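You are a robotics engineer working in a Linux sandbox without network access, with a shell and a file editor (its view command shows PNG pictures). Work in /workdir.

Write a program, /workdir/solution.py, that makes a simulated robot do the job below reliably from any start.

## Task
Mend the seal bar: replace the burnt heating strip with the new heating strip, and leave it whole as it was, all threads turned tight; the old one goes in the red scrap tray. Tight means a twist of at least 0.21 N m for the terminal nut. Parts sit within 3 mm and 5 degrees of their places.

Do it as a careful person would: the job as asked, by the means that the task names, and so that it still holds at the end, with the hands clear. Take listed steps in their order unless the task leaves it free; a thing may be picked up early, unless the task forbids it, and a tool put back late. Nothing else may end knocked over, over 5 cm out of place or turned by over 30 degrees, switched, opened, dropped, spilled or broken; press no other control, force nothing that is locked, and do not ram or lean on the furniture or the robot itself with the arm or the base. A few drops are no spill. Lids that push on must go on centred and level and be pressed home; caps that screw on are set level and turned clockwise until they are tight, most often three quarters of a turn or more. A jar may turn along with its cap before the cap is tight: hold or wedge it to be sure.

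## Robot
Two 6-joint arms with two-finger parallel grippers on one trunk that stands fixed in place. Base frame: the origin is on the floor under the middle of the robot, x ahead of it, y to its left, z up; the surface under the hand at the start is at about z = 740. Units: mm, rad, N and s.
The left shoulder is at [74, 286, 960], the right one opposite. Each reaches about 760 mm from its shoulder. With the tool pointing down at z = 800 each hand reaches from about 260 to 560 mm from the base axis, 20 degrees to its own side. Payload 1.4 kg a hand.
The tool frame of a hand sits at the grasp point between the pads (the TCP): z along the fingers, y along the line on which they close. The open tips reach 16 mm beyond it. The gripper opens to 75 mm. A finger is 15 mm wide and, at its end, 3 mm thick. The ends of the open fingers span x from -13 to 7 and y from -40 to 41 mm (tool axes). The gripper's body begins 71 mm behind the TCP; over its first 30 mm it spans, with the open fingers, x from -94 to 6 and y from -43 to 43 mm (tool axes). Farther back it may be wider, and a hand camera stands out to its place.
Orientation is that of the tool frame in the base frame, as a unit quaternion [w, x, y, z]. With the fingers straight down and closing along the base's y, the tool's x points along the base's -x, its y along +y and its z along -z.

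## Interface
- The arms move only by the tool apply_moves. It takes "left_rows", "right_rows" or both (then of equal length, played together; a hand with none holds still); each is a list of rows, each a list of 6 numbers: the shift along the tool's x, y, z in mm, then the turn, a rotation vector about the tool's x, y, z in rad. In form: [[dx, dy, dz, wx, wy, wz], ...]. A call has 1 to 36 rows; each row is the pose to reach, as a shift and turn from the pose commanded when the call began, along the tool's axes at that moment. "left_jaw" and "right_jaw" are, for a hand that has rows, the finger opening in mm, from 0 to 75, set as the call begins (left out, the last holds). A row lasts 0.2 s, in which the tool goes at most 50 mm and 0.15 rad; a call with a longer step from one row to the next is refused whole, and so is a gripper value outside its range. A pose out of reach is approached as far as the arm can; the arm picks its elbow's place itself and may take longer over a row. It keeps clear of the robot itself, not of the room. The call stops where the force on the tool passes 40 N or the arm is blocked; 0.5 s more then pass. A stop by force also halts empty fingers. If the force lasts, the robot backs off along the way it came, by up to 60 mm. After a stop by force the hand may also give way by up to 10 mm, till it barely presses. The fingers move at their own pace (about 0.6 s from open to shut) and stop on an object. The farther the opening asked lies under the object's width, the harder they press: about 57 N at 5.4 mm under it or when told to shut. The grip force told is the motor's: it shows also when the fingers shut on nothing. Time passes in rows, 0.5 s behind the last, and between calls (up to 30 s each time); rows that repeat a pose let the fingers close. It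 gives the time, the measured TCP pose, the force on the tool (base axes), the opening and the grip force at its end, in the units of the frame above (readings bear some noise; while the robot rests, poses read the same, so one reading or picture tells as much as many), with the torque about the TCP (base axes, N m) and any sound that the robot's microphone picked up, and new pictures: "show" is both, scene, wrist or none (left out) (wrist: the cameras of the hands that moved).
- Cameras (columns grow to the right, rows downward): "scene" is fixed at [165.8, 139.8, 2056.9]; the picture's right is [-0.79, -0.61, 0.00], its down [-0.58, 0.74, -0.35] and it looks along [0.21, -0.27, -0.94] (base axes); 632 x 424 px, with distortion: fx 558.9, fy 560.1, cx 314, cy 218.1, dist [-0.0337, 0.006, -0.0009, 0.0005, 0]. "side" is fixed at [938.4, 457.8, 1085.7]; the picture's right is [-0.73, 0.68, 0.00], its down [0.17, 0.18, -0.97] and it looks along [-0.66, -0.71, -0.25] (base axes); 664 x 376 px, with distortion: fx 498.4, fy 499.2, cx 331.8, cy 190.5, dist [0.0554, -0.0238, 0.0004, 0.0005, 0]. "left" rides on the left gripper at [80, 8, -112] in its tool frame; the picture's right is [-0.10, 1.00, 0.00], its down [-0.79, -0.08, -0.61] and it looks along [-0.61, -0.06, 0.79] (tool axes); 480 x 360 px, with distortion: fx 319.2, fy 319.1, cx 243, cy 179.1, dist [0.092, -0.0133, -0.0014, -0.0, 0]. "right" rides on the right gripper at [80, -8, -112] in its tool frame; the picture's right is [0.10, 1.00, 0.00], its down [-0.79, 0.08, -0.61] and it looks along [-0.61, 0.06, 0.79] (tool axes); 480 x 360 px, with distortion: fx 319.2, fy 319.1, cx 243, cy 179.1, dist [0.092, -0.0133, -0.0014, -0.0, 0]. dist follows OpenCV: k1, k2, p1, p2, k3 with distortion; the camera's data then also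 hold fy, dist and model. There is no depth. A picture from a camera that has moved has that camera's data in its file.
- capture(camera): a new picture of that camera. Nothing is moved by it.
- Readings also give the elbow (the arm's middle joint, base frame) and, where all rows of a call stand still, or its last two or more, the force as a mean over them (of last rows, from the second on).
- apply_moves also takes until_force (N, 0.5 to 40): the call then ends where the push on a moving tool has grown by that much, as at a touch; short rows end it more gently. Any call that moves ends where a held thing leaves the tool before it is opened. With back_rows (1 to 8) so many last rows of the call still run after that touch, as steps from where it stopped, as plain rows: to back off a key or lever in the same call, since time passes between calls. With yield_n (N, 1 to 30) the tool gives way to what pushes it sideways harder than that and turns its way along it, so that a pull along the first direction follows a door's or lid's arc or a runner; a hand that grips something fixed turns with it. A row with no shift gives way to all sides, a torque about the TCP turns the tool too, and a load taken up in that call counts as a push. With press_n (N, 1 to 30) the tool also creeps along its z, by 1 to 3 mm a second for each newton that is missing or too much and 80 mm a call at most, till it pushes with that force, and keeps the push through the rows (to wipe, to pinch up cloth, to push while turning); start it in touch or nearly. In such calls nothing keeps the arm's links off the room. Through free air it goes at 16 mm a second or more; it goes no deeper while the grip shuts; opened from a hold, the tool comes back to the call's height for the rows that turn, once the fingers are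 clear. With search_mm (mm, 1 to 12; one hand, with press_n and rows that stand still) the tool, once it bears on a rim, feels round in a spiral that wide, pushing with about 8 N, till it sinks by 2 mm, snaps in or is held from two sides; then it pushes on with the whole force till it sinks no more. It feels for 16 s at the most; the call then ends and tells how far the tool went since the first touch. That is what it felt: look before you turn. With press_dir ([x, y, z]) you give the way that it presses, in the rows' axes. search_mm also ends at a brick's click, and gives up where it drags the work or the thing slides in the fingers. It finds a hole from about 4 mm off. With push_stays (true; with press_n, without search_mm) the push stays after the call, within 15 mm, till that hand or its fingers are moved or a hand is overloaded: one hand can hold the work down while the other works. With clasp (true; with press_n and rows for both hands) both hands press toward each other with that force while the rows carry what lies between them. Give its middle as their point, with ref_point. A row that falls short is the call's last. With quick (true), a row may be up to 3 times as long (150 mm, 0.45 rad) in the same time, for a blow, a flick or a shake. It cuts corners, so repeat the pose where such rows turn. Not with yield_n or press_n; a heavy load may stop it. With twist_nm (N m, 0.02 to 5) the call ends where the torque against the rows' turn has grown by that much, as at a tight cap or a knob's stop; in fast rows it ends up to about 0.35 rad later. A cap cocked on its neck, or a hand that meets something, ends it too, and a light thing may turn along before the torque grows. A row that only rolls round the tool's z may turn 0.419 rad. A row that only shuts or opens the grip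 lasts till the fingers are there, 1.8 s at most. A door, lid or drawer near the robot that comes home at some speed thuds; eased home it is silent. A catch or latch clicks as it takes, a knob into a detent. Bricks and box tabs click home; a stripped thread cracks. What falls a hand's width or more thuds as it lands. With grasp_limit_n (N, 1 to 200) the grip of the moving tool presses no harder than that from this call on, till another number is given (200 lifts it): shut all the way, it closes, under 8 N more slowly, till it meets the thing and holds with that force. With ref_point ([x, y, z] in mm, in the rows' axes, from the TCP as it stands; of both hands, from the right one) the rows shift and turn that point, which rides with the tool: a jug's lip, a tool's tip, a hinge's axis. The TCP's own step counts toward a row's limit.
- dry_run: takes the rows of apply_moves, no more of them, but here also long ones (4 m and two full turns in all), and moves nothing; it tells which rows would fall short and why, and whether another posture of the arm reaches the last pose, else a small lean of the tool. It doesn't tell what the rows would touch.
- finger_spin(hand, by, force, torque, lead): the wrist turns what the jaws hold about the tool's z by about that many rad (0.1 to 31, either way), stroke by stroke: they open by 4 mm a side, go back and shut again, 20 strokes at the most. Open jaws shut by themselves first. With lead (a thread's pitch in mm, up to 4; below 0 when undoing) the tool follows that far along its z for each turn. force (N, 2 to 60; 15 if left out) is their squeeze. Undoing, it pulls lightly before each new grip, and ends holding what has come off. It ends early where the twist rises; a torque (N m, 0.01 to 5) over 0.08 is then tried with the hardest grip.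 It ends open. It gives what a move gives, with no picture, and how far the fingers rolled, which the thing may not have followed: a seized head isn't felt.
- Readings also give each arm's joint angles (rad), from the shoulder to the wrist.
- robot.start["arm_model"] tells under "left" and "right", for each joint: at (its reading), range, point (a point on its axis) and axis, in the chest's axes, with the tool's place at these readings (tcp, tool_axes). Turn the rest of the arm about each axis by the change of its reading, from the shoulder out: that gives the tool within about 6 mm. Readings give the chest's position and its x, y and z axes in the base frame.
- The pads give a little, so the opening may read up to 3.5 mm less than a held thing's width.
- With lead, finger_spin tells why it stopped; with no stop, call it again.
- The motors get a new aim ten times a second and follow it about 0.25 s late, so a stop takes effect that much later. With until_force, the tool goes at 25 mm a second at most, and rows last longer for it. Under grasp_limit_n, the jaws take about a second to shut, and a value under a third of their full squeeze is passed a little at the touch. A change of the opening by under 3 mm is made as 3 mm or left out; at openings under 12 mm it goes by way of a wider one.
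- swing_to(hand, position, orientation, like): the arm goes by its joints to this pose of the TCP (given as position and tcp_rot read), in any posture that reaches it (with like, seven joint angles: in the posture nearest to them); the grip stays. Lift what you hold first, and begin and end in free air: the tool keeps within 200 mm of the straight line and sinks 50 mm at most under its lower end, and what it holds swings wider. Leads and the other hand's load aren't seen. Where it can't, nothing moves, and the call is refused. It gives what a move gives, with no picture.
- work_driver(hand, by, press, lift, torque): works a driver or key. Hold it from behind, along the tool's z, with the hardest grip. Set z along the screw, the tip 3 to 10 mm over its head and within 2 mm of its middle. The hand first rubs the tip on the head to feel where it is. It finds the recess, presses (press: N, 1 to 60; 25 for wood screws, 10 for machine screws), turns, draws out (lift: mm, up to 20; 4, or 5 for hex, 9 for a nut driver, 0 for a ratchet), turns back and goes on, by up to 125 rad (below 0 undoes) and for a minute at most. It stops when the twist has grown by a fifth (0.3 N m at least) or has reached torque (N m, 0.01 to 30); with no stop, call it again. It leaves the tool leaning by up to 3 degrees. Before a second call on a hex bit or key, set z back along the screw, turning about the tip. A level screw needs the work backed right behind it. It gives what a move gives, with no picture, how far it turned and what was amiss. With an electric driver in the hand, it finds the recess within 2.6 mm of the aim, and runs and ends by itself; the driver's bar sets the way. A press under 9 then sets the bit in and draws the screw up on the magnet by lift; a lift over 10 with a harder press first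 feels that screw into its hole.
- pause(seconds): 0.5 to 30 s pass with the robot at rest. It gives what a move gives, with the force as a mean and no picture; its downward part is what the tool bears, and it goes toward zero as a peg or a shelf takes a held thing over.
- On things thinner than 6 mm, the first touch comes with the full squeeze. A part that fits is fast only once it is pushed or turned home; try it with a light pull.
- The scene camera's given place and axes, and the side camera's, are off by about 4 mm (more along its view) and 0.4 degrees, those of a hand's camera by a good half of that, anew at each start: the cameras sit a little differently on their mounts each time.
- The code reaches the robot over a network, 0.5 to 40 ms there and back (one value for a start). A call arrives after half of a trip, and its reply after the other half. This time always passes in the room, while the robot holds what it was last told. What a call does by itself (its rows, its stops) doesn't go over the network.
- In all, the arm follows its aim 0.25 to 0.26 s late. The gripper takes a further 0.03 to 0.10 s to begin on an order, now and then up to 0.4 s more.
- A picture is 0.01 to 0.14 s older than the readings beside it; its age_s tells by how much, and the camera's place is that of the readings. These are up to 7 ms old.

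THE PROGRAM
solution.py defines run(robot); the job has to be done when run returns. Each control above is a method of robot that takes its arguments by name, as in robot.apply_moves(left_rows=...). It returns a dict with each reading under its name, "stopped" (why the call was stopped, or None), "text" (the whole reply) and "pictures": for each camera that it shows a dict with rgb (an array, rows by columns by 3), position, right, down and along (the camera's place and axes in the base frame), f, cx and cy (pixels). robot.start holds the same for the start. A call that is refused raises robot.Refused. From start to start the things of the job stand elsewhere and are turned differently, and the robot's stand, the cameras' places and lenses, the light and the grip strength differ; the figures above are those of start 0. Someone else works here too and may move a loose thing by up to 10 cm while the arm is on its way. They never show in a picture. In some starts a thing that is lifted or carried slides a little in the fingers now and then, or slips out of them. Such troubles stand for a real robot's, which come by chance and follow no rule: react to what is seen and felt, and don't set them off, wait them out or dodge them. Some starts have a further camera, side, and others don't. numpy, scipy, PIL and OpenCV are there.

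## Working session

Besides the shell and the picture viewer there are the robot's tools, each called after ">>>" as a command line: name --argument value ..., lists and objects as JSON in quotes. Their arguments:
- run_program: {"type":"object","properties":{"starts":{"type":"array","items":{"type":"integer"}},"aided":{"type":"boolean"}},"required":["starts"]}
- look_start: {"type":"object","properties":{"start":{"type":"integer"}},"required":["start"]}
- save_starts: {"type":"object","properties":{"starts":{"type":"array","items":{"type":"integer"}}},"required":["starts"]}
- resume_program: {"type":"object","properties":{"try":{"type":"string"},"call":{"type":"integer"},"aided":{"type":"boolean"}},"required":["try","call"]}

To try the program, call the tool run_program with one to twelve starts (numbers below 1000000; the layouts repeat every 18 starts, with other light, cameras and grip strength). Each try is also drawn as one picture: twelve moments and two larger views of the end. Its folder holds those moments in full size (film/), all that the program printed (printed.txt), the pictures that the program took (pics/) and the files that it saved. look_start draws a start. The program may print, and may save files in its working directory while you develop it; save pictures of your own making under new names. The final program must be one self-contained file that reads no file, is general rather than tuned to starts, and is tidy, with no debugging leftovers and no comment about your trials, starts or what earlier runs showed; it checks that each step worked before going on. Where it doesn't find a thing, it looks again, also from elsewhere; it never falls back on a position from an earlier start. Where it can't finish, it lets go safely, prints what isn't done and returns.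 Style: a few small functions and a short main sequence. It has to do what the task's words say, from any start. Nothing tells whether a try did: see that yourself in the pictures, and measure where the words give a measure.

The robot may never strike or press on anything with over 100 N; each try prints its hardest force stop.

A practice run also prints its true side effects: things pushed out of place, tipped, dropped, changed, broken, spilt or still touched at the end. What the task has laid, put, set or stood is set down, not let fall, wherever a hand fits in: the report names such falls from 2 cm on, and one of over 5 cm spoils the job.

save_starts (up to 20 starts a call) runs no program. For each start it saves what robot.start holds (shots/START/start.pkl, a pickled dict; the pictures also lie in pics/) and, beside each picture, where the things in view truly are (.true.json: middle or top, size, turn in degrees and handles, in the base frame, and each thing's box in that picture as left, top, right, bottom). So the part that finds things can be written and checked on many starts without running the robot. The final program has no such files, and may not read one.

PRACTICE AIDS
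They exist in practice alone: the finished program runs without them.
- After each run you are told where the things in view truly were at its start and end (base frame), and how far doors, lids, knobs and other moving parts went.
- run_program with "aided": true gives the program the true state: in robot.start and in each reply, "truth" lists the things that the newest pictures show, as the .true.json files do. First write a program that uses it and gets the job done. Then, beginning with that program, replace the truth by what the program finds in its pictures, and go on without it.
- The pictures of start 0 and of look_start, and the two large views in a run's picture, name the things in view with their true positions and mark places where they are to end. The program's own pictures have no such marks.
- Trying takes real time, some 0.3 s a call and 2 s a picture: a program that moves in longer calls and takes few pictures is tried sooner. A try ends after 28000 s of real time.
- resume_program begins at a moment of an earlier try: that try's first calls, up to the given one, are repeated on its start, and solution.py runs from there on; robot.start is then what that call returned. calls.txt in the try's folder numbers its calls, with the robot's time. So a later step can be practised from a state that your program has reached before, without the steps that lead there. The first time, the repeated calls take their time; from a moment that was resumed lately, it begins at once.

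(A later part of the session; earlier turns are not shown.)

```bash
cd /workdir; sed -n 460,900p dev/main.py
```

```text
        self.zero, self.limits, axes, points = (np.array(model[k])[self.JOINTS] for k in ("at", "range", "axis", "point"))
        self.axes, self.points = unit(axes @ chest[:3, :3].T), carry(chest, points)
        self.tool = chest @ pose(model["tcp"], Rotation.from_matrix(np.transpose(model["tool_axes"])).as_matrix())
        self.errors, self.moves, self.bias, self.link = Errors(), 0, np.zeros(6), self.zero[0]
        self.load = self.width = self.hold = self.gripped = self.aside = self.view = None
        self.aim = self.read(start)
        self.mount = inv(self.where()) @ View(start["pictures"][side]).place

    def chain(self, q):
        """The tool's pose as read at the joint angles q, and its Jacobian."""
        T, axes, points = np.eye(4), [], []
        for axis, point, R in zip(self.axes, self.points, Rotation.from_rotvec(self.axes * (q - self.zero)[:, None]).as_matrix()):
            axes.append(T[:3, :3] @ axis)
            points.append(carry(T, point))
            T = T @ pose(point - R @ point, R)
        T = T @ self.tool
        return T, np.c_[np.cross(axes, T[:3, 3] - np.array(points)), axes].T

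    def solve(self, goal, q, rounds=30):
        """Joint angles near q at which the tool is read at the goal, and by how much they miss it."""
        scale = np.array([1, 1, 1, 200, 200, 200.0])
        for _ in range(rounds):
            T, J = self.chain(q)
            miss, J = gap(goal, T) * scale, J * scale[:, None]
            if norm(miss) < 0.02:
                break
            give = inv(J.T @ J + 9 * np.eye(6))
            step = give @ J.T @ miss
            step += give[2] / give[2, 2] * max(0, self.STRETCHED - q[2] - step[2])
            q = np.clip(q + step / max(1, 2 * np.abs(step).max()), *self.limits.T)
        return q, norm(miss)

    def bearing(self, p):
        return np.arctan2(p[1] - self.points[0, 1], p[0] - self.points[0, 0])

    def strain(self, T, heights):
        """How badly a pose of the tool suits the arm: stretched, twisted, near the robot or near other things."""
        corners = carry(T, [(97, 0, -111), (6, 50, -70), (6, -50, -70), (-94, 35, -56), (-94, -35, -56)])
        bearing = self.bearing(T[:3, 3])
        backwards = (flat(yaw=-bearing) @ T)[1, 1] < -0.3
        far = norm(carry(T, (0, 0, -200))[:2] - self.points[0, :2]) > 540
        room = min(norm(corners[0, :2] - self.points[0, :2]) - 80, (corners[:, ::2] - BEAM).max(1).min())
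        if backwards or far or room < 0 or T[0, 3] < BEAM[0] + 15:
            return np.inf
        q, miss = self.solve(T, np.array([bearing * self.axes[0, 2], 0.6, 1.4, 1.0, np.pi / 2, 0]), 6)
        q, miss = self.solve(self.misread(T, q), q, 6)
        if miss > 0.5 or (np.abs(q[:, None] - self.limits) < 0.17).any():
            return np.inf
        cramped = any(p[2] < heights[cell_of(p)] + 5 for p in corners)
        close = max(0, 1 - room / 30) ** 2 * 2 + (max(0, 260 - T[0, 3]) / 70) ** 2
        return 6 * max(0, 1.2 - q[2]) ** 2 + 0.15 * q[5] ** 2 + close + 3 * cramped

    def effort(self, T, heights):
        """The strain of working at a pose and of hovering over it."""
        strain = self.strain(T, heights)
        return strain if strain == np.inf else strain + 0.3 * min(15, self.strain(up(T, TABLE + CARRY + 25 - T[2, 3]), heights))

    def read(self, reply):
        """Takes in the readings of a reply and gives the angles of the motors."""
        def get(name):
            return np.array(reply[f"{self.side}_{name}"], float)
        T = pose(get("position"), Rotation.from_quat(np.roll(get("tcp_rot"), -1)).as_matrix())
        motors = self.solve(T, get("joint angles")[self.JOINTS])[0]
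        self.link = np.clip(self.link, motors[0] - self.PLAY, motors[0] + self.PLAY)
        self.q, self.opening, self.twist = np.r_[self.link, motors[1:]], float(get("opening")), get("moment")[2]
        self.place_load()
        return motors

    def state(self, q):
        """The posture, the count of moves and how each source of error moves the tool."""
        T, J = self.chain(q)
        weight = (levered(T[:3, :3] @ (-5, 0, -110)) @ J)[2] / 100
        sources = np.c_[J, J * weight, levered(T[:3, 3] - [400, 0, TABLE]), block_diag(T[:3, :3], T[:3, :3])]
        return q[None], np.array([self.moves]), sources[None]

    def where(self):
        return nudge(self.chain(self.q)[0], self.errors.mean(self.state(self.q)))

    def misread(self, T, q):
        """The pose that is read when the tool is truly at T, in a posture near q."""
        return nudge(T, -self.errors.mean(self.state(q)))

    def place_load(self):
        if self.load:
            self.load.place = self.where() @ self.hold

    def pinches(self):
        """Whether the fingers are shut on something of the width that they were after."""
        return -3.5 < self.opening - self.width < 0.7

    def holds(self):
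        return self.load is not None and abs(self.opening - self.width) < 4

    def unload(self, place):
        """Notes that the load now rests at the place, and gives it."""
        part, self.load = self.load, None
        part.place, part.astray = place, False
        return part

    def holding(self, place, z=0.0, spot=(0, 0), rise=0.0, sway=0.0):
        """The pose of the tool that has the load z over a place and at a spot along that place's axes. The far end of a
        long load is higher by `rise` and to the side by `sway`."""
        tail = self.load.tail
        turn = np.array([0, -rise, sway]) / (2 * tail or np.inf)
        return up(place, z) @ pose((spot[0] - tail, spot[1], 0), turn) @ flat(tail) @ inv(self.hold)

    def hand(self):
        T = self.where()
        return [Part("finger", FINGERS[s], T @ flat(y=s * self.opening / 2)) for s in ENDS] + [Part("palm", PALM, T)]

    def track(self, goals, pace):
        """The joint angles along a way through the goals that curves round the shoulder."""
        T, q, path, shoulder = self.where(), self.q, [], self.points[0]
        for goal in goals:
            a, b, v = self.bearing(T[:3, 3]), self.bearing(goal[:3, 3]), gap(goal, T)
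            start, end = inv(flat(*shoulder, a)) @ T, inv(flat(*shoulder, b)) @ goal
            count = int(max(norm(v[:3]) / pace, norm(v[3:]) / 0.14)) + 1
            for k in np.arange(1, count + 1) / count:
                point = flat(*shoulder, a + (b - a) * k) @ nudge(start, gap(end, start) * k)
                for _ in range(2):
                    q, miss = self.solve(self.misread(point, q), q)
                if miss > 15:
                    raise Mishap(f"the {self.side} arm cannot reach its goal")
                path.append(q)
            T = goal
        return path

    def led(self, path):
        """Adds to each joint the lead that its friction asks for."""
        reach = norm(self.where()[:2, 3] - self.points[0, :2])
        slack = np.array([6.5, 3 + 0.025 * reach, 7, 5, 5.7, 5.3]) * 1e-3
        lead, aims = np.clip(self.aim - self.bias - self.q, -slack, slack), []
        for before, q in zip([self.q] + path, path):
            lead = np.clip(lead + (q - before) / 0.0015 * slack, -slack, slack)
            aims.append(q + lead + self.bias)
        return aims

    def split(self, a, b):
        v = gap(self.chain(a)[0], self.chain(b)[0])
        if norm(v[:3]) < 48 and norm(v[3:]) < 0.148:
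            return [b]
        return self.split(a, (a + b) / 2) + self.split((a + b) / 2, b)

    def send(self, aims, **options):
        """Plays the aims of the joints as rows. Gives why they were stopped, if they were."""
        while aims:
            steps = [q for a, b in zip([self.aim] + aims, aims) for q in self.split(a, b)]
            back, batch, aims = inv(self.chain(self.aim)[0]), steps[:36], steps[36:]
            rows = [gap(back @ self.chain(q)[0], np.eye(4)).round(7).tolist() for q in batch]
            reply = self.robot.apply_moves(**{f"{self.side}_rows": rows}, **options)
            short = reply["stopped"] or "out of reach" in reply["text"]    # the robot then aims at where it has got to
            for q in [] if short else batch:
                self.link = np.clip(self.link, q[0] - 2 * self.PLAY, q[0] + 2 * self.PLAY)
            self.moves += 1
            motors = self.read(reply)
            self.aim = motors if short else batch[-1]
            if reply["stopped"]:
                return reply["stopped"]
        return None

    def move(self, *goals, pace=35.0, jaw=None, twist=None):
        """Sets the fingers, if asked to, and then passes through the goals. Only a given twist may cut that short."""
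        path, options = self.track(goals, pace), {}
        if jaw is not None:
            options[f"{self.side}_jaw"] = float(jaw)
        if twist:
            options["twist_nm"] = twist
        stopped = self.send([self.aim] * (jaw is not None) + self.led(path), **options)
        if stopped and not twist:
            raise Mishap(stopped)
        return path

    def goto(self, *goals, **options):
        """A move through free air, from which the arm also learns how it sags."""
        before = self.q
        target = self.move(*goals, **options)[-1]
        self.bias += 0.2 * np.clip(target - self.q, -0.006, 0.006) * (np.abs(self.q - before) > 0.004)

    def rise(self, pace=20.0):
        """Straight up, till the fingertips or what they hold can pass over everything on the bench."""
        lowest = self.load.corners()[:, 2].min() if self.load else self.where()[2, 3] - 15
        if lowest < TABLE + CARRY - 5:
            self.move(up(self.where(), TABLE + CARRY - lowest), pace=pace)

    def folded(self, bearing):
        return flat(*self.points[0, :2], 0, bearing) @ pinch((190, 0, TABLE + 250))

    def tuck(self, aside=0.0):
        """Folds the arm up near its shoulder, out of the way of the other arm and of the scene camera."""
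        self.rise()
        bearing = self.waiting - aside * np.sign(self.points[0, 1])
        self.goto(self.folded(self.bearing(self.where()[:3, 3])), self.folded(bearing), pace=45)
        self.aside = aside

    def picture(self):
        """Takes a picture by the hand's camera. The fingertips in the first one tell how the camera sits."""
        self.view = View(self.robot.capture(camera=self.side)["pictures"][self.side], self.where() @ self.mount)
        if not self.errors.errors:
            T, hand = self.where(), self.hand()
            frame = pose(self.view.place[:3, 3], T[:3, :3])
            motion, share, _ = fit(self.view, hand[:2], hand[2:], frame, leeway(2.5, 2.5, 2.5, 0, 0, 0))
            if share > 0.35:
                self.mount = inv(motion @ T) @ self.view.place
                self.view.place = T @ self.mount

    def doubt(self):
        return 2 * self.errors.doubt(self.state(self.q)) + leeway(0.5, 0.5, 0.5, 0.15, 0.15, 0.15)

    def learn(self, seen, info, doubt):
        """Takes in the pose at which the tool was seen, given a doubt about the things that showed it."""
        noise = 2 * inv(info + inv(leeway(50, 50, 50, 10, 10, 10))) + leeway(0.18, 0.18, 0.18, 0.08, 0.08, 0.08)
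        self.errors.learn(self.state(self.q), gap(seen, self.chain(self.q)[0]), noise + doubt)
        self.place_load()
        self.view.place = self.where() @ self.mount

    def orient(self, firm, slack, others):
        """Corrects the arm by the firm parts in the last picture; the slack ones help to find them. Tells whether they
        were seen clearly."""
        T, others, doubt = self.where(), others + self.hand(), self.doubt()
        wide = 6 * doubt + leeway(2, 2, 2, 0.7, 0.7, 0.7) if self.errors.errors else doubt
        rough, share, _ = wary_fit(self.view, firm + slack, others, pose(T[:3, 3]), doubt, wide, 0.04)
        firm, slack = ([part.moved(rough) for part in parts] for parts in (firm, slack))
        fine, sure, info = fit(self.view, firm, slack + others, pose((rough @ T)[:3, 3]), leeway(3, 3, 3, 1, 1, 1), 0)
        clear = min(share, sure) > SEEN and max(share, sure) > CLEAR
        if clear:
            self.learn(inv(fine @ rough) @ T, info, 0)
        return clear

    def sight(self, movers, others, doubt, tries=600, least=SEEN):
        """Fits standing parts to the last picture and shares the misfit out between the arm's error and the parts'
        place. Gives the motion that corrects that place, or None if the picture does not show them."""
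        T, place = self.where(), movers[0].place
        there, back = levered(place[:3, 3] - T[:3, 3]), levered(T[:3, 3] - place[:3, 3])
        both = doubt + there @ self.doubt() @ there.T
        motion, share, info = fit(self.view, movers, others + self.hand(), pose(place[:3, 3]), both, tries)
        if share < least:
            return None
        self.learn(nudge(T, -back @ gap(motion @ place, place)), there.T @ info @ there, back @ doubt @ back.T)
        free = np.diag(doubt) > np.diag(leeway(0.2, 0.2, 0.2, 0.01, 0.01, 0.01))
        return nudge(place, gap(self.where() @ inv(T) @ motion @ place, place) * free) @ inv(place)

    def sight_load(self, others):
        """Finds how the load sits in the fingers; it may have slid. The pitch of a long load does not show."""
        T, others = self.where(), others + self.hand()
        if not self.holds():
            raise Mishap(f"the {self.load.name} has left the fingers")
        self.load.place = T @ self.gripped
        firm, slid = leeway(1, 0.4, 0.5, 0.4, 0.4, 0.4), leeway(3, 0.4, 5, 0.5, 0.5 if self.load.tail else 5, 0.5)
        pads = T @ flat(z=12)
        motion, share, _ = wary_fit(self.view, [self.load], others, pads, firm, slid, 0.15)
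        if share > SEEN:
            self.hold = inv(T) @ motion @ self.load.place
            if norm(gap(motion @ pads, pads)[:3]) > 3:
                self.gripped = self.hold
        self.place_load()


# ---------------------------------------------------------------- the bench

class Bench:
    """What is on the bench, and what the arms can do with it."""

    def __init__(self, robot):
        self.robot, self.arms = robot, [Arm(robot, "left", 0.0), Arm(robot, "right", -1.45)]
        self.jig, self.bar = Part("jig", JIG), Part("seal bar", BAR)
        self.tray, self.rest = Part("scrap tray", TRAY), Part("strip rest", REST)
        self.new = Part("new strip", NEW_STRIP, span=(338, 14), grips=[((-134, 0, -4), 0)],
                        seat=flat(z=36), rims=(STUD_TOP, SHANK), tail=STUD)
        self.old = Part("burnt strip", OLD_STRIP, span=(338, 14), grips=[((x, 0, -3), 0) for x in (-40, 40, 100)],
                        seat=flat(z=36), tail=STUD)
        self.cover = Part("cover", COVER, falls=[(90, 0), (-90, 0), (180, 0)], span=(288, 22), grips=[((-120, 0, 4), 0)],
                          core=(0, 0, 8), seat=flat(z=27), rims=[40], tail=144)
        self.clamps = [Part("end clamp", CLAMP, turns=1, falls=[(90, 0), (-90, 0), (180, 0), (0, -90)], span=(39, 26),
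                            grips=[((2, 0, 4), 0), ((2, 0, 4), np.pi)], core=(6.5, 0, 7),
                            seat=flat(end * STUD, 0, 40, np.pi * (end > 0)), rims=(STUD_TOP, SHANK)) for end in ENDS]
        self.nuts = [Part("terminal nut", NUT, turns=12, falls=[(0, 35), (0, 90), (0, 180)], span=(28, 28),
                          grips=[((0, 0, 6.5), 0)], core=(0, 0, 10.5),
                          seat=flat(end * STUD, 0, SHANK), rims=[STUD_TOP]) for end in ENDS]
        self.mounted = [self.bar, self.old, self.cover, *self.clamps, *self.nuts]
        self.parts, self.strange, self.at_first = [], np.zeros(MAP.shape[:2]), None
        self.attempt, self.dice = 0, np.random.default_rng(0)

    def but(self, *parts):
        return [part for part in self.parts if part not in parts]

    def whim(self):
        """A random cost that makes a step go another way after it has failed twice."""
        return 0.6 * max(0, self.attempt - 1) * self.dice.random()

    def heights(self, *ignored):
        """For each cell of the map, the top of the highest thing within 30 mm; unknown things count as tall."""
        top = TABLE + 100.0 * self.strange
        for part in self.but(*ignored):
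            for solid in part.solids:
                corners, inside = carry(part.place, solid.corners), np.zeros(top.shape, np.uint8)
                cv2.fillConvexPoly(inside, cv2.convexHull(np.int32([cell_of(c)[::-1] for c in corners])), 1)
                top = np.maximum(top, inside * corners[:, 2].max())
        return cv2.dilate(top, cv2.getStructuringElement(cv2.MORPH_ELLIPSE, (2 * int(30 / CELL) + 1,) * 2))

    def tops(self, points, ignored):
        """The height of whatever stands at each of the points."""
        depth = cast(pose((0, 0, TABLE + 5e4), (np.pi, 0, 0)), self.but(ignored), points[:, :2] * (1, -1) / 5e4)[0]
        return TABLE + np.maximum(0, 5e4 - depth)

    def spots(self, part):
        """The places at which a part can lie on a free patch of the bench."""
        room = distance_transform_edt(np.pad(self.heights(part)[1:-1, 1:-1] == TABLE, 1)) * CELL > (3 if part.tail else 14)
        spots = [flat(*p, TABLE, k * np.pi / 8) for p in MAP[::10, ::10][room[::10, ::10]] for k in range(16)]
        line = np.outer(np.linspace(-part.tail, part.tail, 7 if part.tail else 1), (1, 0, 0))
        return [spot for spot in spots if all(room[cell_of(p)] for p in carry(spot, line))]

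    # ------------------------------------------------------------ looking

    def overviews(self):
        """Pictures of the whole bench by the scene camera: with the idle arms tucked away, and with them elsewhere."""
        for aside in (0.0, 0.7, 0.0):
            for arm in self.arms:
                if not arm.load and arm.aside != aside:
                    arm.tuck(aside)
            yield View(self.robot.capture(camera="scene")["pictures"]["scene"])

    def find(self, movers, near=None, view=None):
        """Finds parts anywhere on the bench, or within reach of a place, and gives the picture that showed them."""
        others = self.but(*movers)
        odds = MAP[..., 0] > 0 if near is None else norm(MAP - near[:2, 3], axis=2) < 150
        for view in chain([view] if view else [], self.overviews()):
            worth, motion = max(search(view, movers, others, odds), key=lambda found: found[0], default=(0, None))
            if worth > 0.55:
                for part in movers:
                    part.place = motion @ part.place
                self.parts = others + movers
                return view
        raise Mishap(f"the {movers[0].name} is not to be seen")

    def survey(self):
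        for part in self.mounted:
            part.place = up(part.seat, TABLE)
        self.jig.place, self.tray.place, self.rest.place, self.new.place = (flat(z=TABLE + z) for z in (0, 0, 0, 14))
        view = self.find([self.jig, *self.mounted])
        view = self.find([self.tray], view=view)
        view = self.find([self.new], view=view)
        view = self.find([self.rest], self.new.place, view)
        tones = cv2.medianBlur(np.float32(np.nan_to_num(view.from_above(TABLE), nan=-9)), 3)
        green = (np.abs(tones - tones.mean(2, keepdims=True)).max(2) < 0.07) & (np.abs(tones.mean(2) + 0.1) < 0.5)
        self.strange = cv2.morphologyEx(np.uint8(~green & (self.heights() == TABLE)), cv2.MORPH_OPEN, np.ones((3, 3)))
        self.at_first = view, [part.moved(np.eye(4)) for part in self.parts]

    def look(self, arm, *targets):
        """Takes a picture by the hand, and by it corrects the arm, the bar, the targets and the load. Tells whether the
        bar was seen clearly."""
        arm.picture()
        firm = [part for part in self.mounted if part is self.bar or part in self.nuts and part not in targets]
        slack = [part for part in self.mounted if part not in firm and (part.tail or part not in targets)]
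        clear = arm.orient([self.jig, *firm], slack, self.but(self.jig, *firm, *slack))
        if not arm.errors.errors:
            raise Mishap(f"the {arm.side} hand does not see the jig")
        if clear:
            centred = self.jig.place @ inv(self.bar.place)    # the bar has a little play in its jig
            motion = arm.sight([part.moved(centred) for part in firm], self.but(*firm), loose(0.8, 0.3), 0, CLEAR)
            for part in self.mounted if motion is not None else []:
                part.place = motion @ centred @ part.place
        for part in targets:
            swivels = np.arange(-8, 10) * np.pi / 9 if part in self.clamps and part in self.mounted else ()
            self.pin(arm, part, self.doubt(part), [self.bar.place @ part.seat @ flat(yaw=yaw) for yaw in swivels])
            if part in self.mounted:
                part.place[2, 3] = max(part.place[2, 3], TABLE + part.seat[2, 3])
        if arm.load:
            arm.sight_load(self.but(arm.load))
        return clear

    def doubt(self, part, mm=4):
        if part in self.mounted and part in self.nuts:
            return leeway(0.5, 0.5, 2, 0, 0, 0)
        if part.astray:
            axes = block_diag(np.eye(3), part.place[:3, :3])
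            return axes @ leeway(mm, mm, mm / 2, 8, *((3, 1.5) if part.tail else (8, 8))) @ axes.T
        return loose(1.5 if part in self.mounted else mm, 10 if part in self.clamps + self.nuts else 0.7)

    def pin(self, arm, part, doubt, guesses=(), least=SEEN):
        """Corrects the place of a part by the hand's last picture, starting from the best of the guesses, if any."""
        def worth(T):
            share = fit(arm.view, [Part(part.name, part.solids, T)], self.but(part) + arm.hand(), pose(T[:3, 3]), doubt)[1]
            return share - 0.03 * (part in self.mounted) * norm(gap(T, part.place)[3:])

        part.place = max(guesses, default=part.place, key=worth)
        motion = arm.sight([part], self.but(part), doubt, 600, least)
        part.lost = motion is None
        if part.lost:
            raise Mishap(f"the {part.name} is not seen at its place")
        part.place = motion @ part.place

    def vantages(self, arms, part, points, away):
        """Arms and their poses for a look at one of some points of a part, the best first. It shows best from its side,
        except for the end of a long one."""
        heights, views = self.heights(), []
        for arm, p, heading, lean in product(arms, carry(part.place, points), np.linspace(-1.2, 1.2, 5), LEANS[:5]):
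            T = pinch(p, arm.bearing(p) + heading, lean) @ flat(30, 0, -away)
            askance = lean ** 4 if part.tail else 1 - abs(T[:3, 1] @ part.place[:3, 0]) + abs(lean - 0.5)
            views.append((arm.strain(T, heights) + askance + 0.6 * (arm.aside is not None) + self.whim(), arm, T))
        return [(arm, T) for cost, arm, T in sorted(views, key=lambda view: view[0]) if cost < np.inf]

    def peer(self, part, points):
        """Looks from some way off at one of some points of a part. Gives the arm."""
        for arm, T in self.vantages(self.arms, part, points, 100)[:3]:
            with suppress(Mishap):
                self.use(arm, T[:3, 3])
                arm.goto(T, jaw=45)
                self.look(arm)
                return arm
        raise Mishap(f"neither hand can look at the {part.name}")

    def examine(self, part):
        """Finds how a part lies that may have fallen over or onto something."""
        for least in SEEN, CLEAR:
            arm = self.peer(part, [np.add(part.core, (0.85 * end * part.tail, 0, 0)) for end in ENDS])
            below = self.tops(carry(part.place, np.concatenate([solid.edges[:, 0] for solid in part.solids])), part)
            levels = np.unique(np.percentile(below, (10, 60, 97), method="nearest").round())
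            middle = flat(*carry(part.place, part.core)[:2], 0, np.arctan2(*part.place[1::-1, 0]))
            ways = [middle @ flat(yaw=k * np.pi / 6) @ rest @ pose(-np.array(part.core))
                    for rest in part.rests for k in range(1 if part.tail else 12)]
            part.astray = levels.max() > TABLE
            self.pin(arm, part, self.doubt(part, 7), [part.resting(way, z) for way in ways for z in levels], least)

    def use(self, arm, p):
        """Clears the way for an arm to work at p. The first time, it learns its errors by looking at the jig."""
        self.withdraw(arm)
        arm.rise()
        if arm.aside is not None:
            arm.goto(arm.folded(np.clip(arm.bearing(p) * arm.axes[0, 2], 0, 1) * arm.axes[0, 2]), pace=45, jaw=45)
        arm.aside = None
        if not arm.errors.errors:
            for _, T in self.vantages([arm], self.bar, [(x, 0, 30) for x in (-130, 130)], 140)[:3]:
                with suppress(Mishap):
                    arm.goto(T)
                    return self.look(arm)

    # ------------------------------------------------------------ taking and putting

    def crowding(self, part, T):
        """How much stands where the fingers have to go to take the part, or between them."""
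        half = part.width(inv(part.place) @ T) / 2
```

```bash
cd /workdir; sed -n 900,1324p dev/main.py
```

```text
        half = part.width(inv(part.place) @ T) / 2
        points = carry(T, [(x, side * y, z) for z in range(14, -70, -7) for x in (6, 0.9 * z - 21)
                           for y in np.linspace(half - 6, half + 15 - z / 4, 5) for side in ENDS])
        room = np.maximum(points[:, 2] - 3, part.corners()[:, 2].min() + 2) - self.tops(points, part)
        return np.sqrt(-0.5 * room[room < 0].sum())

    def plan(self, part, places):
        """The arm, the grip, the turn of the part and the one of the places with which it is moved most easily."""
        heights, best = self.heights(part), (np.inf,)
        ways = sorted((norm((T - part.place)[:2, 3]) / 1000 + part.tail * abs(T[:3, 0] @ part.place[:3, 1]) / 35, k)
                      for k, T in enumerate(places))    # a long part had better not be swung round
        for lean, arm, (point, heading) in product(LEANS, self.arms, part.grips):
            grip = pinch(point, heading, lean)
            cost, turn = min(((arm.effort(part.place @ t @ grip, heights), t) for t in part.turns), key=lambda c: c[0])
            cost += lean ** 2 + 0.1 * (arm.aside is not None) + self.crowding(part, part.place @ turn @ grip) + self.whim()
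            for way, k in ways:
                if cost + way >= best[0]:
                    break
                best = min(best, (cost + way + arm.effort(places[k] @ grip, heights), arm, grip, turn, k), key=lambda b: b[0])
        if best[0] == np.inf:
            raise Mishap(f"neither arm can move the {part.name}")
        return best[1:]

    def approach(self, arm, part, grip):
        """Brings the open fingers round the part, looking on the way."""
        self.use(arm, part.place[:3, 3])
        high, arm.width = up(part.place @ grip @ flat(z=-40), 20), part.width(grip)
        arm.goto(up(high, max(0, TABLE + CARRY + 15 - high[2, 3])), jaw=arm.width + 16)
        self.look(arm, part)
        arm.goto(up(part.place @ grip, 18), pace=20)
        self.look(arm, part)
        arm.goto(part.place @ grip, pace=6)

    def take(self, arm, part, grip):
        self.approach(arm, part, grip)
        arm.move(jaw=0)
        part.lost = not arm.pinches()
        if part.lost:
            raise Mishap(f"the fingers missed the {part.name}")
        offset = gap(inv(arm.where()) @ part.place @ grip, np.eye(4)) * [1, 0, 1, 0, 1, 0]
        arm.hold = arm.gripped = nudge(np.eye(4), offset) @ inv(grip)
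        arm.load, part.lay = part, part.place
        self.mounted = [other for other in self.mounted if other is not part]
        arm.rise(pace=7)
        self.look(arm)

    def let_go(self, arm, part):
        """Opens the fingers and looks whether the part stays at its place, or how it has tipped."""
        arm.move(arm.where())
        arm.move(up(arm.where(), 25), pace=10, jaw=arm.width + 16)
        if part.fallen():
            self.examine(part)
        else:
            self.look(arm, part)

    def put(self, arm, support, place):
        """Sets the load down at a place on the support. What has to end under the beam is slid there, tail first."""
        def over(height, slid=1.0):
            goal = support.place @ place
            way = max(0, BEAM[0] + 15 - carry(goal, (-arm.load.tail, 0, 0))[0]) / max(goal[0, 0], 0.5)
            return arm.holding(goal, height, (way * (1 - slid), 0), 25 * (way > 0 and height > 10))

        arm.goto(over(CARRY - 5, 0))
        arm.goto(over(30, 0), pace=20)
        self.look(arm, *[support] * (support is self.tray))
        arm.goto(over(16, 0), over(16), pace=15)
        arm.move(over(10), over(-4), pace=5)
        self.let_go(arm, arm.unload(support.place @ place))

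    def offset(self, part, seat):
        """Where a part, or the tail of a long one, is from a seat on the bar."""
        return carry(inv(self.bar.place @ seat) @ part.place, (-part.tail, 0, 0)) + (part.tail, 0, 0)

    def poised(self, arm, seat, height, spot=(0, 0), far=None, sway=0.0):
        """The pose of the tool that has the load at a height over a seat on the bar. The far end of a long load stays
        clear of the rims unless its height is given."""
        far = max(arm.load.rims[0], height) + 8 if far is None else far
        return arm.holding(self.bar.place @ seat, height, spot, far - height, sway)

    def tap(self, arm, seat, rim, last, spot):
        """Lifts the load over a rim, lowers it at another spot and tells how far over the rim it is then read."""
        arm.move(*[self.poised(arm, seat, rim + z, xy) for z, xy in ((4.5, last), (4.5, spot), (-6.5, spot))], pace=4)
        return self.offset(arm.load, seat)[2] - rim

    def sink(self, arm, seat, rim, last, middle):
        """Taps round the middle till the load sinks below a rim, and gives the spot where it did. Where the rim is felt
        to be higher than thought, the seat is raised to match."""
        for spot in TAPS + middle:
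            level, last = self.tap(arm, seat, rim, last, spot), spot
            if level < -3.4:
                return spot
            seat[2, 3] += max(level, 0)
        raise Mishap(f"the {arm.load.name} does not go on")

    def descend(self, arm, seat, floor):
        """Feels the load's way down to the floor over its seat. A first tap beside the mark tells the true level. A long
        part goes tail first, as the camera shows that end; its far end sways as it sinks, till it catches."""
        part = arm.load
        backwards, sideways = (inv(self.bar.place @ seat) @ arm.where())[:2, :2].T
        middle = -0.8 * backwards    # a load looks a little farther off than it is
        spot = middle + 6.5 * sideways
        seat = up(seat, self.tap(arm, seat, part.rims[0], spot, spot))
        for rim in part.rims:
            spot = middle = self.sink(arm, seat, rim, spot, middle)
        if part.tail:
            arm.move(*[self.poised(arm, seat, 2.5 + (rim - 8) * 0.8 ** k, spot + (np.sin(1.3 * k), 0),
                                   (part.rims[0] + 8) * (1 - k / 32), 5 * np.sin(0.8 * k) * np.sin(0.1 * k) ** 0.5)
                       for k in range(32)])
            arm.move(self.poised(arm, seat, -1.5, spot, far=-1), pace=5)
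        else:    # a clamp is kept off the cover's end
            arm.move(self.poised(arm, seat, floor - 3.5, spot - (2.5 * (part in self.clamps), 0)), pace=3)
        arm.picture()
        arm.sight_load(self.but(part))
        if self.offset(part, seat)[2] > floor + (5 if part.tail else 2.7):
            raise Mishap(f"the {part.name} does not go down")

    def thread(self, arm, seat):
        """Brings the load over a stud, or the cover over the strip, and leaves it on its seat."""
        part, floor = arm.load, NUT_TURNS * (arm.load in self.nuts)
        arm.goto(self.poised(arm, seat, CARRY + 5 - seat[2, 3]))
        self.look(arm)
        arm.goto(self.poised(arm, seat, part.rims[0] + (16 if part is self.cover else 8)), pace=12)
        if not self.look(arm):
            raise Mishap("the bar is not seen clearly")
        self.descend(arm, seat, floor)
        self.mounted.append(arm.unload(up(self.bar.place @ seat, floor)))
        if part is self.cover:
            self.centre(arm, seat)
        self.let_go(arm, part)
        if part.tail:
            self.check_far_end(part)

    def centre(self, arm, seat):
        """Slides the cover along the bar till it leaves room for both clamps."""
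        for _ in range(4):
            self.look(arm, self.cover)
            miss, before = self.offset(self.cover, seat)[0], arm.where()
            if abs(miss) < 0.8:
                break
            arm.move(pose(-miss * self.cover.place[:3, 0]) @ before)
            self.cover.place = flat(*gap(arm.where(), before)[:2]) @ self.cover.place

    def check_far_end(self, part):
        arm = self.peer(part, [(part.tail - 10, 0, 0)])
        level, caught = leeway(1.5, 1, 0.7, 0.3, 0.1, 0.2), leeway(1.5, 1, 0.7, 2, 3, 1)
        motion = wary_fit(arm.view, [part], self.but(part) + arm.hand(), part.place @ flat(-part.tail), level, caught, 0.12)[0]
        if 2 * part.tail * (motion @ part.place)[2, 0] > 9:
            raise Mishap(f"the far end of the {part.name} is not down")

    def transfer(self, part, support, places):
        """Moves a part to one of the places on the support."""
        self.retrieve(part)
        arm, grip, turn, k = self.plan(part, [support.place @ place for place in places])
        part.place = part.place @ turn
        if support is not self.bar:
            part.refuge = support, places[k]
        elif part not in self.mounted:
            part.refuge = self.jig, inv(self.jig.place) @ part.place
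        self.take(arm, part, grip)
        if support is self.bar:
            self.thread(arm, places[k])
        else:
            self.put(arm, support, places[k])

    def park(self, part):
        """Lays a part on the bench. The cover may also go on the strip rest, on the side that the new strip leaves free."""
        spots = self.spots(part)
        if part is self.cover:
            side = -np.sign((inv(self.rest.place) @ self.new.place)[1, 3])
            spots += [self.rest.place @ flat(0, 25 * side, 14) @ turn for turn in part.turns]
        self.transfer(part, self.jig, [inv(self.jig.place) @ spot for spot in spots])

    def scrapped(self):
        return not self.old.lost and (np.abs(carry(inv(self.tray.place), self.old.corners())) < (187, 39, 20)).all()

    def scrap(self):
        if not self.scrapped():
            self.transfer(self.old, self.tray, [flat(z=5) @ turn for turn in self.old.turns])
        with suppress(Mishap):
            self.find([self.tray], self.tray.place)
        if not self.scrapped():
            raise Mishap("the burnt strip is not in the tray")

    def refit(self, part):
        self.transfer(part, self.bar, [part.seat @ turn for turn in part.turns])

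    # ------------------------------------------------------------ the nuts

    def sweep(self, nut, way):
        """The arm that can turn the nut farthest, and the grips of one stroke. That runs anticlockwise for the way 1
        and clockwise for -1."""
        heights, options = self.heights(), []
        for arm, lean in product(self.arms, LEANS):
            point = (0, 0, 8.5 + 3 * lean)    # high enough for the fingers to miss the clamp
            grips = [pinch(point, arm.bearing(nut.place[:3, 3]) + way * h, lean) for h in np.linspace(-1.2, 1.2, 19)]
            efforts = np.array([arm.effort(nut.place @ grip, heights) for grip in grips])
            runs = label(efforts < 2)[0]
            for run in range(1, runs.max() + 1):
                steps = np.flatnonzero(runs == run)
                worth = len(steps) / 7 - efforts[steps].mean() - lean ** 2 - self.whim()
                options.append((worth, arm, grips[steps[0]:steps[-1] + 1]))
        _, arm, grips = max(options, key=lambda o: o[0], default=(0, None, []))
        if len(grips) < 4:
            raise Mishap("neither arm can turn the nut")
        return arm, grips

    def face(self, nut, way):
        """Brings a hand round the nut to turn it. The choice is made again once that arm knows its errors."""
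        nut.place = pose(nut.place[:3, 3])
        for _ in range(2):
            arm, grips = self.sweep(nut, way)
            self.use(arm, nut.place[:3, 3])
        for grip in grips[-1], grips[len(grips) // 2]:
            arm.goto(up(nut.place @ grip, 38), jaw=nut.span[1] + 16)
            self.look(arm, nut)
        self.approach(arm, nut, grips[0])
        return arm, grips

    def stroke(self, arm, nut, grips, push=0.0, **options):
        """Shuts the fingers on the nut and turns it through the grips. Gives by how many turns."""
        before = arm.where()
        arm.move(*[up(nut.place @ grip, -push) for grip in grips[1:]], jaw=0, **options)
        if not arm.pinches():
            raise Mishap("the fingers missed the nut")
        turns = gap(arm.where(), before)[5] / (2 * np.pi)
        nut.place = up(nut.place, turns)
        nut.place[2, 3] = np.clip(nut.place[2, 3], TABLE + nut.seat[2, 3], TABLE + nut.seat[2, 3] + NUT_TURNS)
        return abs(turns)

    def swing_back(self, arm, nut, grips):
        """Opens the fingers and takes them back to the first grip, high enough to miss the clamp."""
        lifts = np.minimum(5, np.minimum(2.5 * np.arange(len(grips)), 1.5 * np.arange(len(grips))[::-1]))
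        arm.move(*[up(nut.place @ grip, lift) for grip, lift in zip(grips[::-1], lifts)], jaw=arm.width + 12)

    def nut_height(self, arm, nut, *others):
        """Lets go of the nut and sees how far it stands over its seat. The other parts are looked at, too."""
        arm.move(up(arm.where(), 22), pace=10, jaw=arm.width + 16)
        self.look(arm, nut, *others)
        return nut.place[2, 3] - TABLE - nut.seat[2, 3]

    def unscrew(self, nut, turns=NUT_TURNS + 0.5):
        arm, grips = self.face(nut, 1)
        done = self.stroke(arm, nut, grips, -0.3)
        while done < turns:
            self.swing_back(arm, nut, grips)
            done += self.stroke(arm, nut, grips, -0.3)
        if self.nut_height(arm, nut) < turns - 2.5:
            raise Mishap("the nut has not come up")

    def askew(self, clamp):
        return abs(gap(clamp.place, self.bar.place @ clamp.seat)[5]) > np.radians(3)

    def straighten(self, clamp):
        """Takes a clamp by its lip, beside the nut, and turns it into line with the bar."""
        arm, grip = self.plan(clamp, [self.bar.place @ clamp.seat])[:2]
        self.approach(arm, clamp, flat(17) @ grip)
        clamp.place = self.bar.place @ clamp.seat
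        arm.move(clamp.place @ flat(17) @ grip, jaw=0)
        self.let_go(arm, clamp)

    def creep(self, arm, nut, end):
        """Turns on in small steps, up to the grip `end` at most. Once the twist is reached, it adds a little more and
        tells so."""
        def turned(T, angle):
            return pose(nut.place[:3, 3]) @ flat(yaw=-angle) @ pose(-nut.place[:3, 3]) @ T

        T = arm.where()
        while arm.twist < TIGHT:
            if gap(T, nut.place @ end)[5] < 0.04:
                return False
            T = turned(T, 0.06)
            arm.move(T)
        arm.move(turned(T, 0.08))
        arm.move(arm.where())
        return True

    def tighten(self, nut, clamp):
        if nut.lost and self.offset(nut, nut.seat)[2] > NUT_TURNS - 1:
            self.refit(nut)
        if self.askew(clamp):
            self.unscrew(nut, 0.3)
            self.straighten(clamp)
        arm, grips = self.face(nut, -1)
        turns, tight = 0.0, False
        while not tight and turns < NUT_TURNS + 3:
            if turns:
                self.swing_back(arm, nut, grips)
            turns += self.stroke(arm, nut, grips, 2.0 if turns < 1.5 else 0.5, twist=0.2)
            tight = self.creep(arm, nut, grips[-1])
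        if self.nut_height(arm, nut, clamp) > 2.5 or not tight:
            raise Mishap("the nut has not come tight")
        if self.askew(clamp):
            raise Mishap("the clamp has turned under the nut")

    # ------------------------------------------------------------ mishaps

    def withdraw(self, but=None):
        for arm in self.arms:
            if arm is not but and arm.aside != 0:
                arm.tuck()

    def note_drop(self, arm):
        """A load that drops while it is lifted off its seat is expected back there. Any other is lost."""
        part, seat = arm.load, self.bar.place @ arm.load.seat
        part.lost = any(norm((T - seat)[:2, 3]) > 15 for T in (part.place, part.lay))
        arm.unload(part.lay)
        self.mounted += [] if part.lost else [part]

    def free_hands(self):
        """Opens the fingers; what they still hold is set down first."""
        for arm in self.arms:
            if arm.holds():
                support, place = arm.load.refuge
                arm.rise()
                if support.lost:
                    arm.goto(arm.holding(arm.load.lay, TABLE + CARRY - arm.load.lay[2, 3]))
                    support.lost = False
                    self.find([support], support.place)
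                self.put(arm, support, place)
            elif arm.aside is None:
                if arm.load:
                    self.note_drop(arm)
                arm.move(jaw=max(45, arm.opening))

    def track_down(self, part):
        """Finds a lost part by what has changed on the bench. If it shows nowhere, its last place is tried again."""
        def backdrop(z):
            first, parts = self.at_first
            return first.from_above(z) - first.drawn(parts, z) + first.drawn(others, z)

        last, mounted, others = part.place, self.mounted, self.but(part)
        self.mounted = [other for other in mounted if other is not part]
        odds = np.exp(-norm(MAP - last[:2, 3], axis=2) / 1200)
        for view in self.overviews():
            part.place = flat(z=TABLE)
            for place in [place for likeness, place in likely_places(view, [part], odds, backdrop) if likeness > 0.5][:2]:
                ray = carry(inv(view.place), place[:3, 3])
                depth = min(ray[2], *cast(view.place, others, ray[None, :2] / ray[2])[0])    # it may lie on something
                part.place = pose(carry(view.place, ray * depth / ray[2]), place[:3, :3])
                with suppress(Mishap):
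                    return self.examine(part)
        self.mounted, part.place, part.lost, part.astray = mounted, last, False, False

    def retrieve(self, part):
        """Finds a part that has dropped or was moved, and stands it upright."""
        if part.lost:
            self.track_down(part)
        for _ in range(5):
            if part.fallen() and not part.tail:
                self.tumble(part)
        part.lost = part.place[2, 2] < 0.8
        if part.lost:
            raise Mishap(f"the {part.name} lies the wrong way up")

    def clearing(self, arm, part, heights):
        """A free spot near the jig at which the hand can lean both ways."""
        def cost(spot):
            efforts = [min(20, arm.effort(spot @ pinch((0, 0, 6), 0, tilt), heights)) for tilt in TILTS[[0, -1]]]
            return sum(efforts) + norm((spot - self.jig.place)[:2, 3]) / 200

        ahead = [spot for spot in self.spots(part) if (flat(yaw=-arm.bearing(spot[:3, 3])) @ spot)[0, 0] > 0.8]
        return min((spot for spot in ahead if norm((spot - self.jig.place)[:2, 3]) < 350), key=cost, default=self.jig.place)

    def tumble(self, part):
        """Moves a fallen part to a free spot, and on the way turns it as far towards upright as the hand can lean."""
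        heights, options = self.heights(part), []
        sides = [(part.place @ flat(yaw=k * np.pi / 6))[:3, 1] for k in range(0, 12, 1 if part in self.nuts else 3)]
        for arm in self.arms:
            spot = self.clearing(arm, part, heights)
            efforts = [arm.effort(spot @ pinch((0, 0, 6), 0, tilt), heights) for tilt in TILTS]
            for side, before in product([side for side in sides if abs(side[2]) < 0.7], TILTS):
                T = pinch(carry(part.place, part.core) - (0, 0, 4), np.arctan2(-side[0], side[1]), before)
                cost = arm.effort(T, heights) + self.crowding(part, T) + 10 * abs(side[2]) + self.whim()
                for after, effort in zip(TILTS, efforts):
                    goal = spot @ pinch((0, 0, 0), 0, after) @ inv(T) @ part.place
                    tilt = np.arccos(np.clip(goal[2, 2], -1, 1))
                    falls_back = tilt > np.radians(105)
                    options.append((cost + effort + 4 * tilt + 4 * falls_back, arm, inv(part.place) @ T, goal))
        cost, arm, grip, goal = min(options, key=lambda option: option[0])
        if cost == np.inf:
            raise Mishap(f"neither arm can pick up the {part.name}")
        part.refuge = self.jig, inv(self.jig.place) @ part.resting(goal, TABLE)
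        self.take(arm, part, grip)
        self.put(arm, *part.refuge)

    def persist(self, step, *parts):
        """Does a step. After a mishap it frees the hands and starts the step over."""
        for self.attempt in range(ATTEMPTS):
            try:
                if self.attempt:
                    self.free_hands()
                for arm in self.arms if self.attempt == 2 else []:
                    arm.rise()
                    arm.errors = Errors()
                return step(*parts)
            except Mishap as mishap:
                print(mishap)
        raise Mishap(f"giving up after {ATTEMPTS} attempts")


def steps_of(bench):
    steps = [("find the parts", bench.survey)]
    for nut in bench.nuts:
        steps += [("unscrew a nut", bench.unscrew, nut), ("lay it aside", bench.park, nut)]
    steps += [("take off a clamp", bench.park, clamp) for clamp in bench.clamps]
    steps += [("take off the cover", bench.park, bench.cover), ("scrap the burnt strip", bench.scrap)]
    steps += [("fit the new strip", bench.refit, bench.new), ("put the cover back", bench.refit, bench.cover)]
    steps += [("put a clamp back", bench.refit, clamp) for clamp in bench.clamps]
    for nut, clamp in zip(bench.nuts, bench.clamps):
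        steps += [("put a nut back", bench.refit, nut), ("tighten it", bench.tighten, nut, clamp)]
    return steps


def run(robot):
    bench = Bench(robot)
    steps = steps_of(bench)
    try:
        while steps:
            bench.persist(*steps[0][1:])
            steps.pop(0)
    except (Mishap, robot.Refused) as mishap:
        print(f"{mishap}; not done:", ", ".join(step[0] for step in steps))
    for finish in bench.free_hands, bench.withdraw:
        with suppress(Mishap, robot.Refused):
            finish()
```

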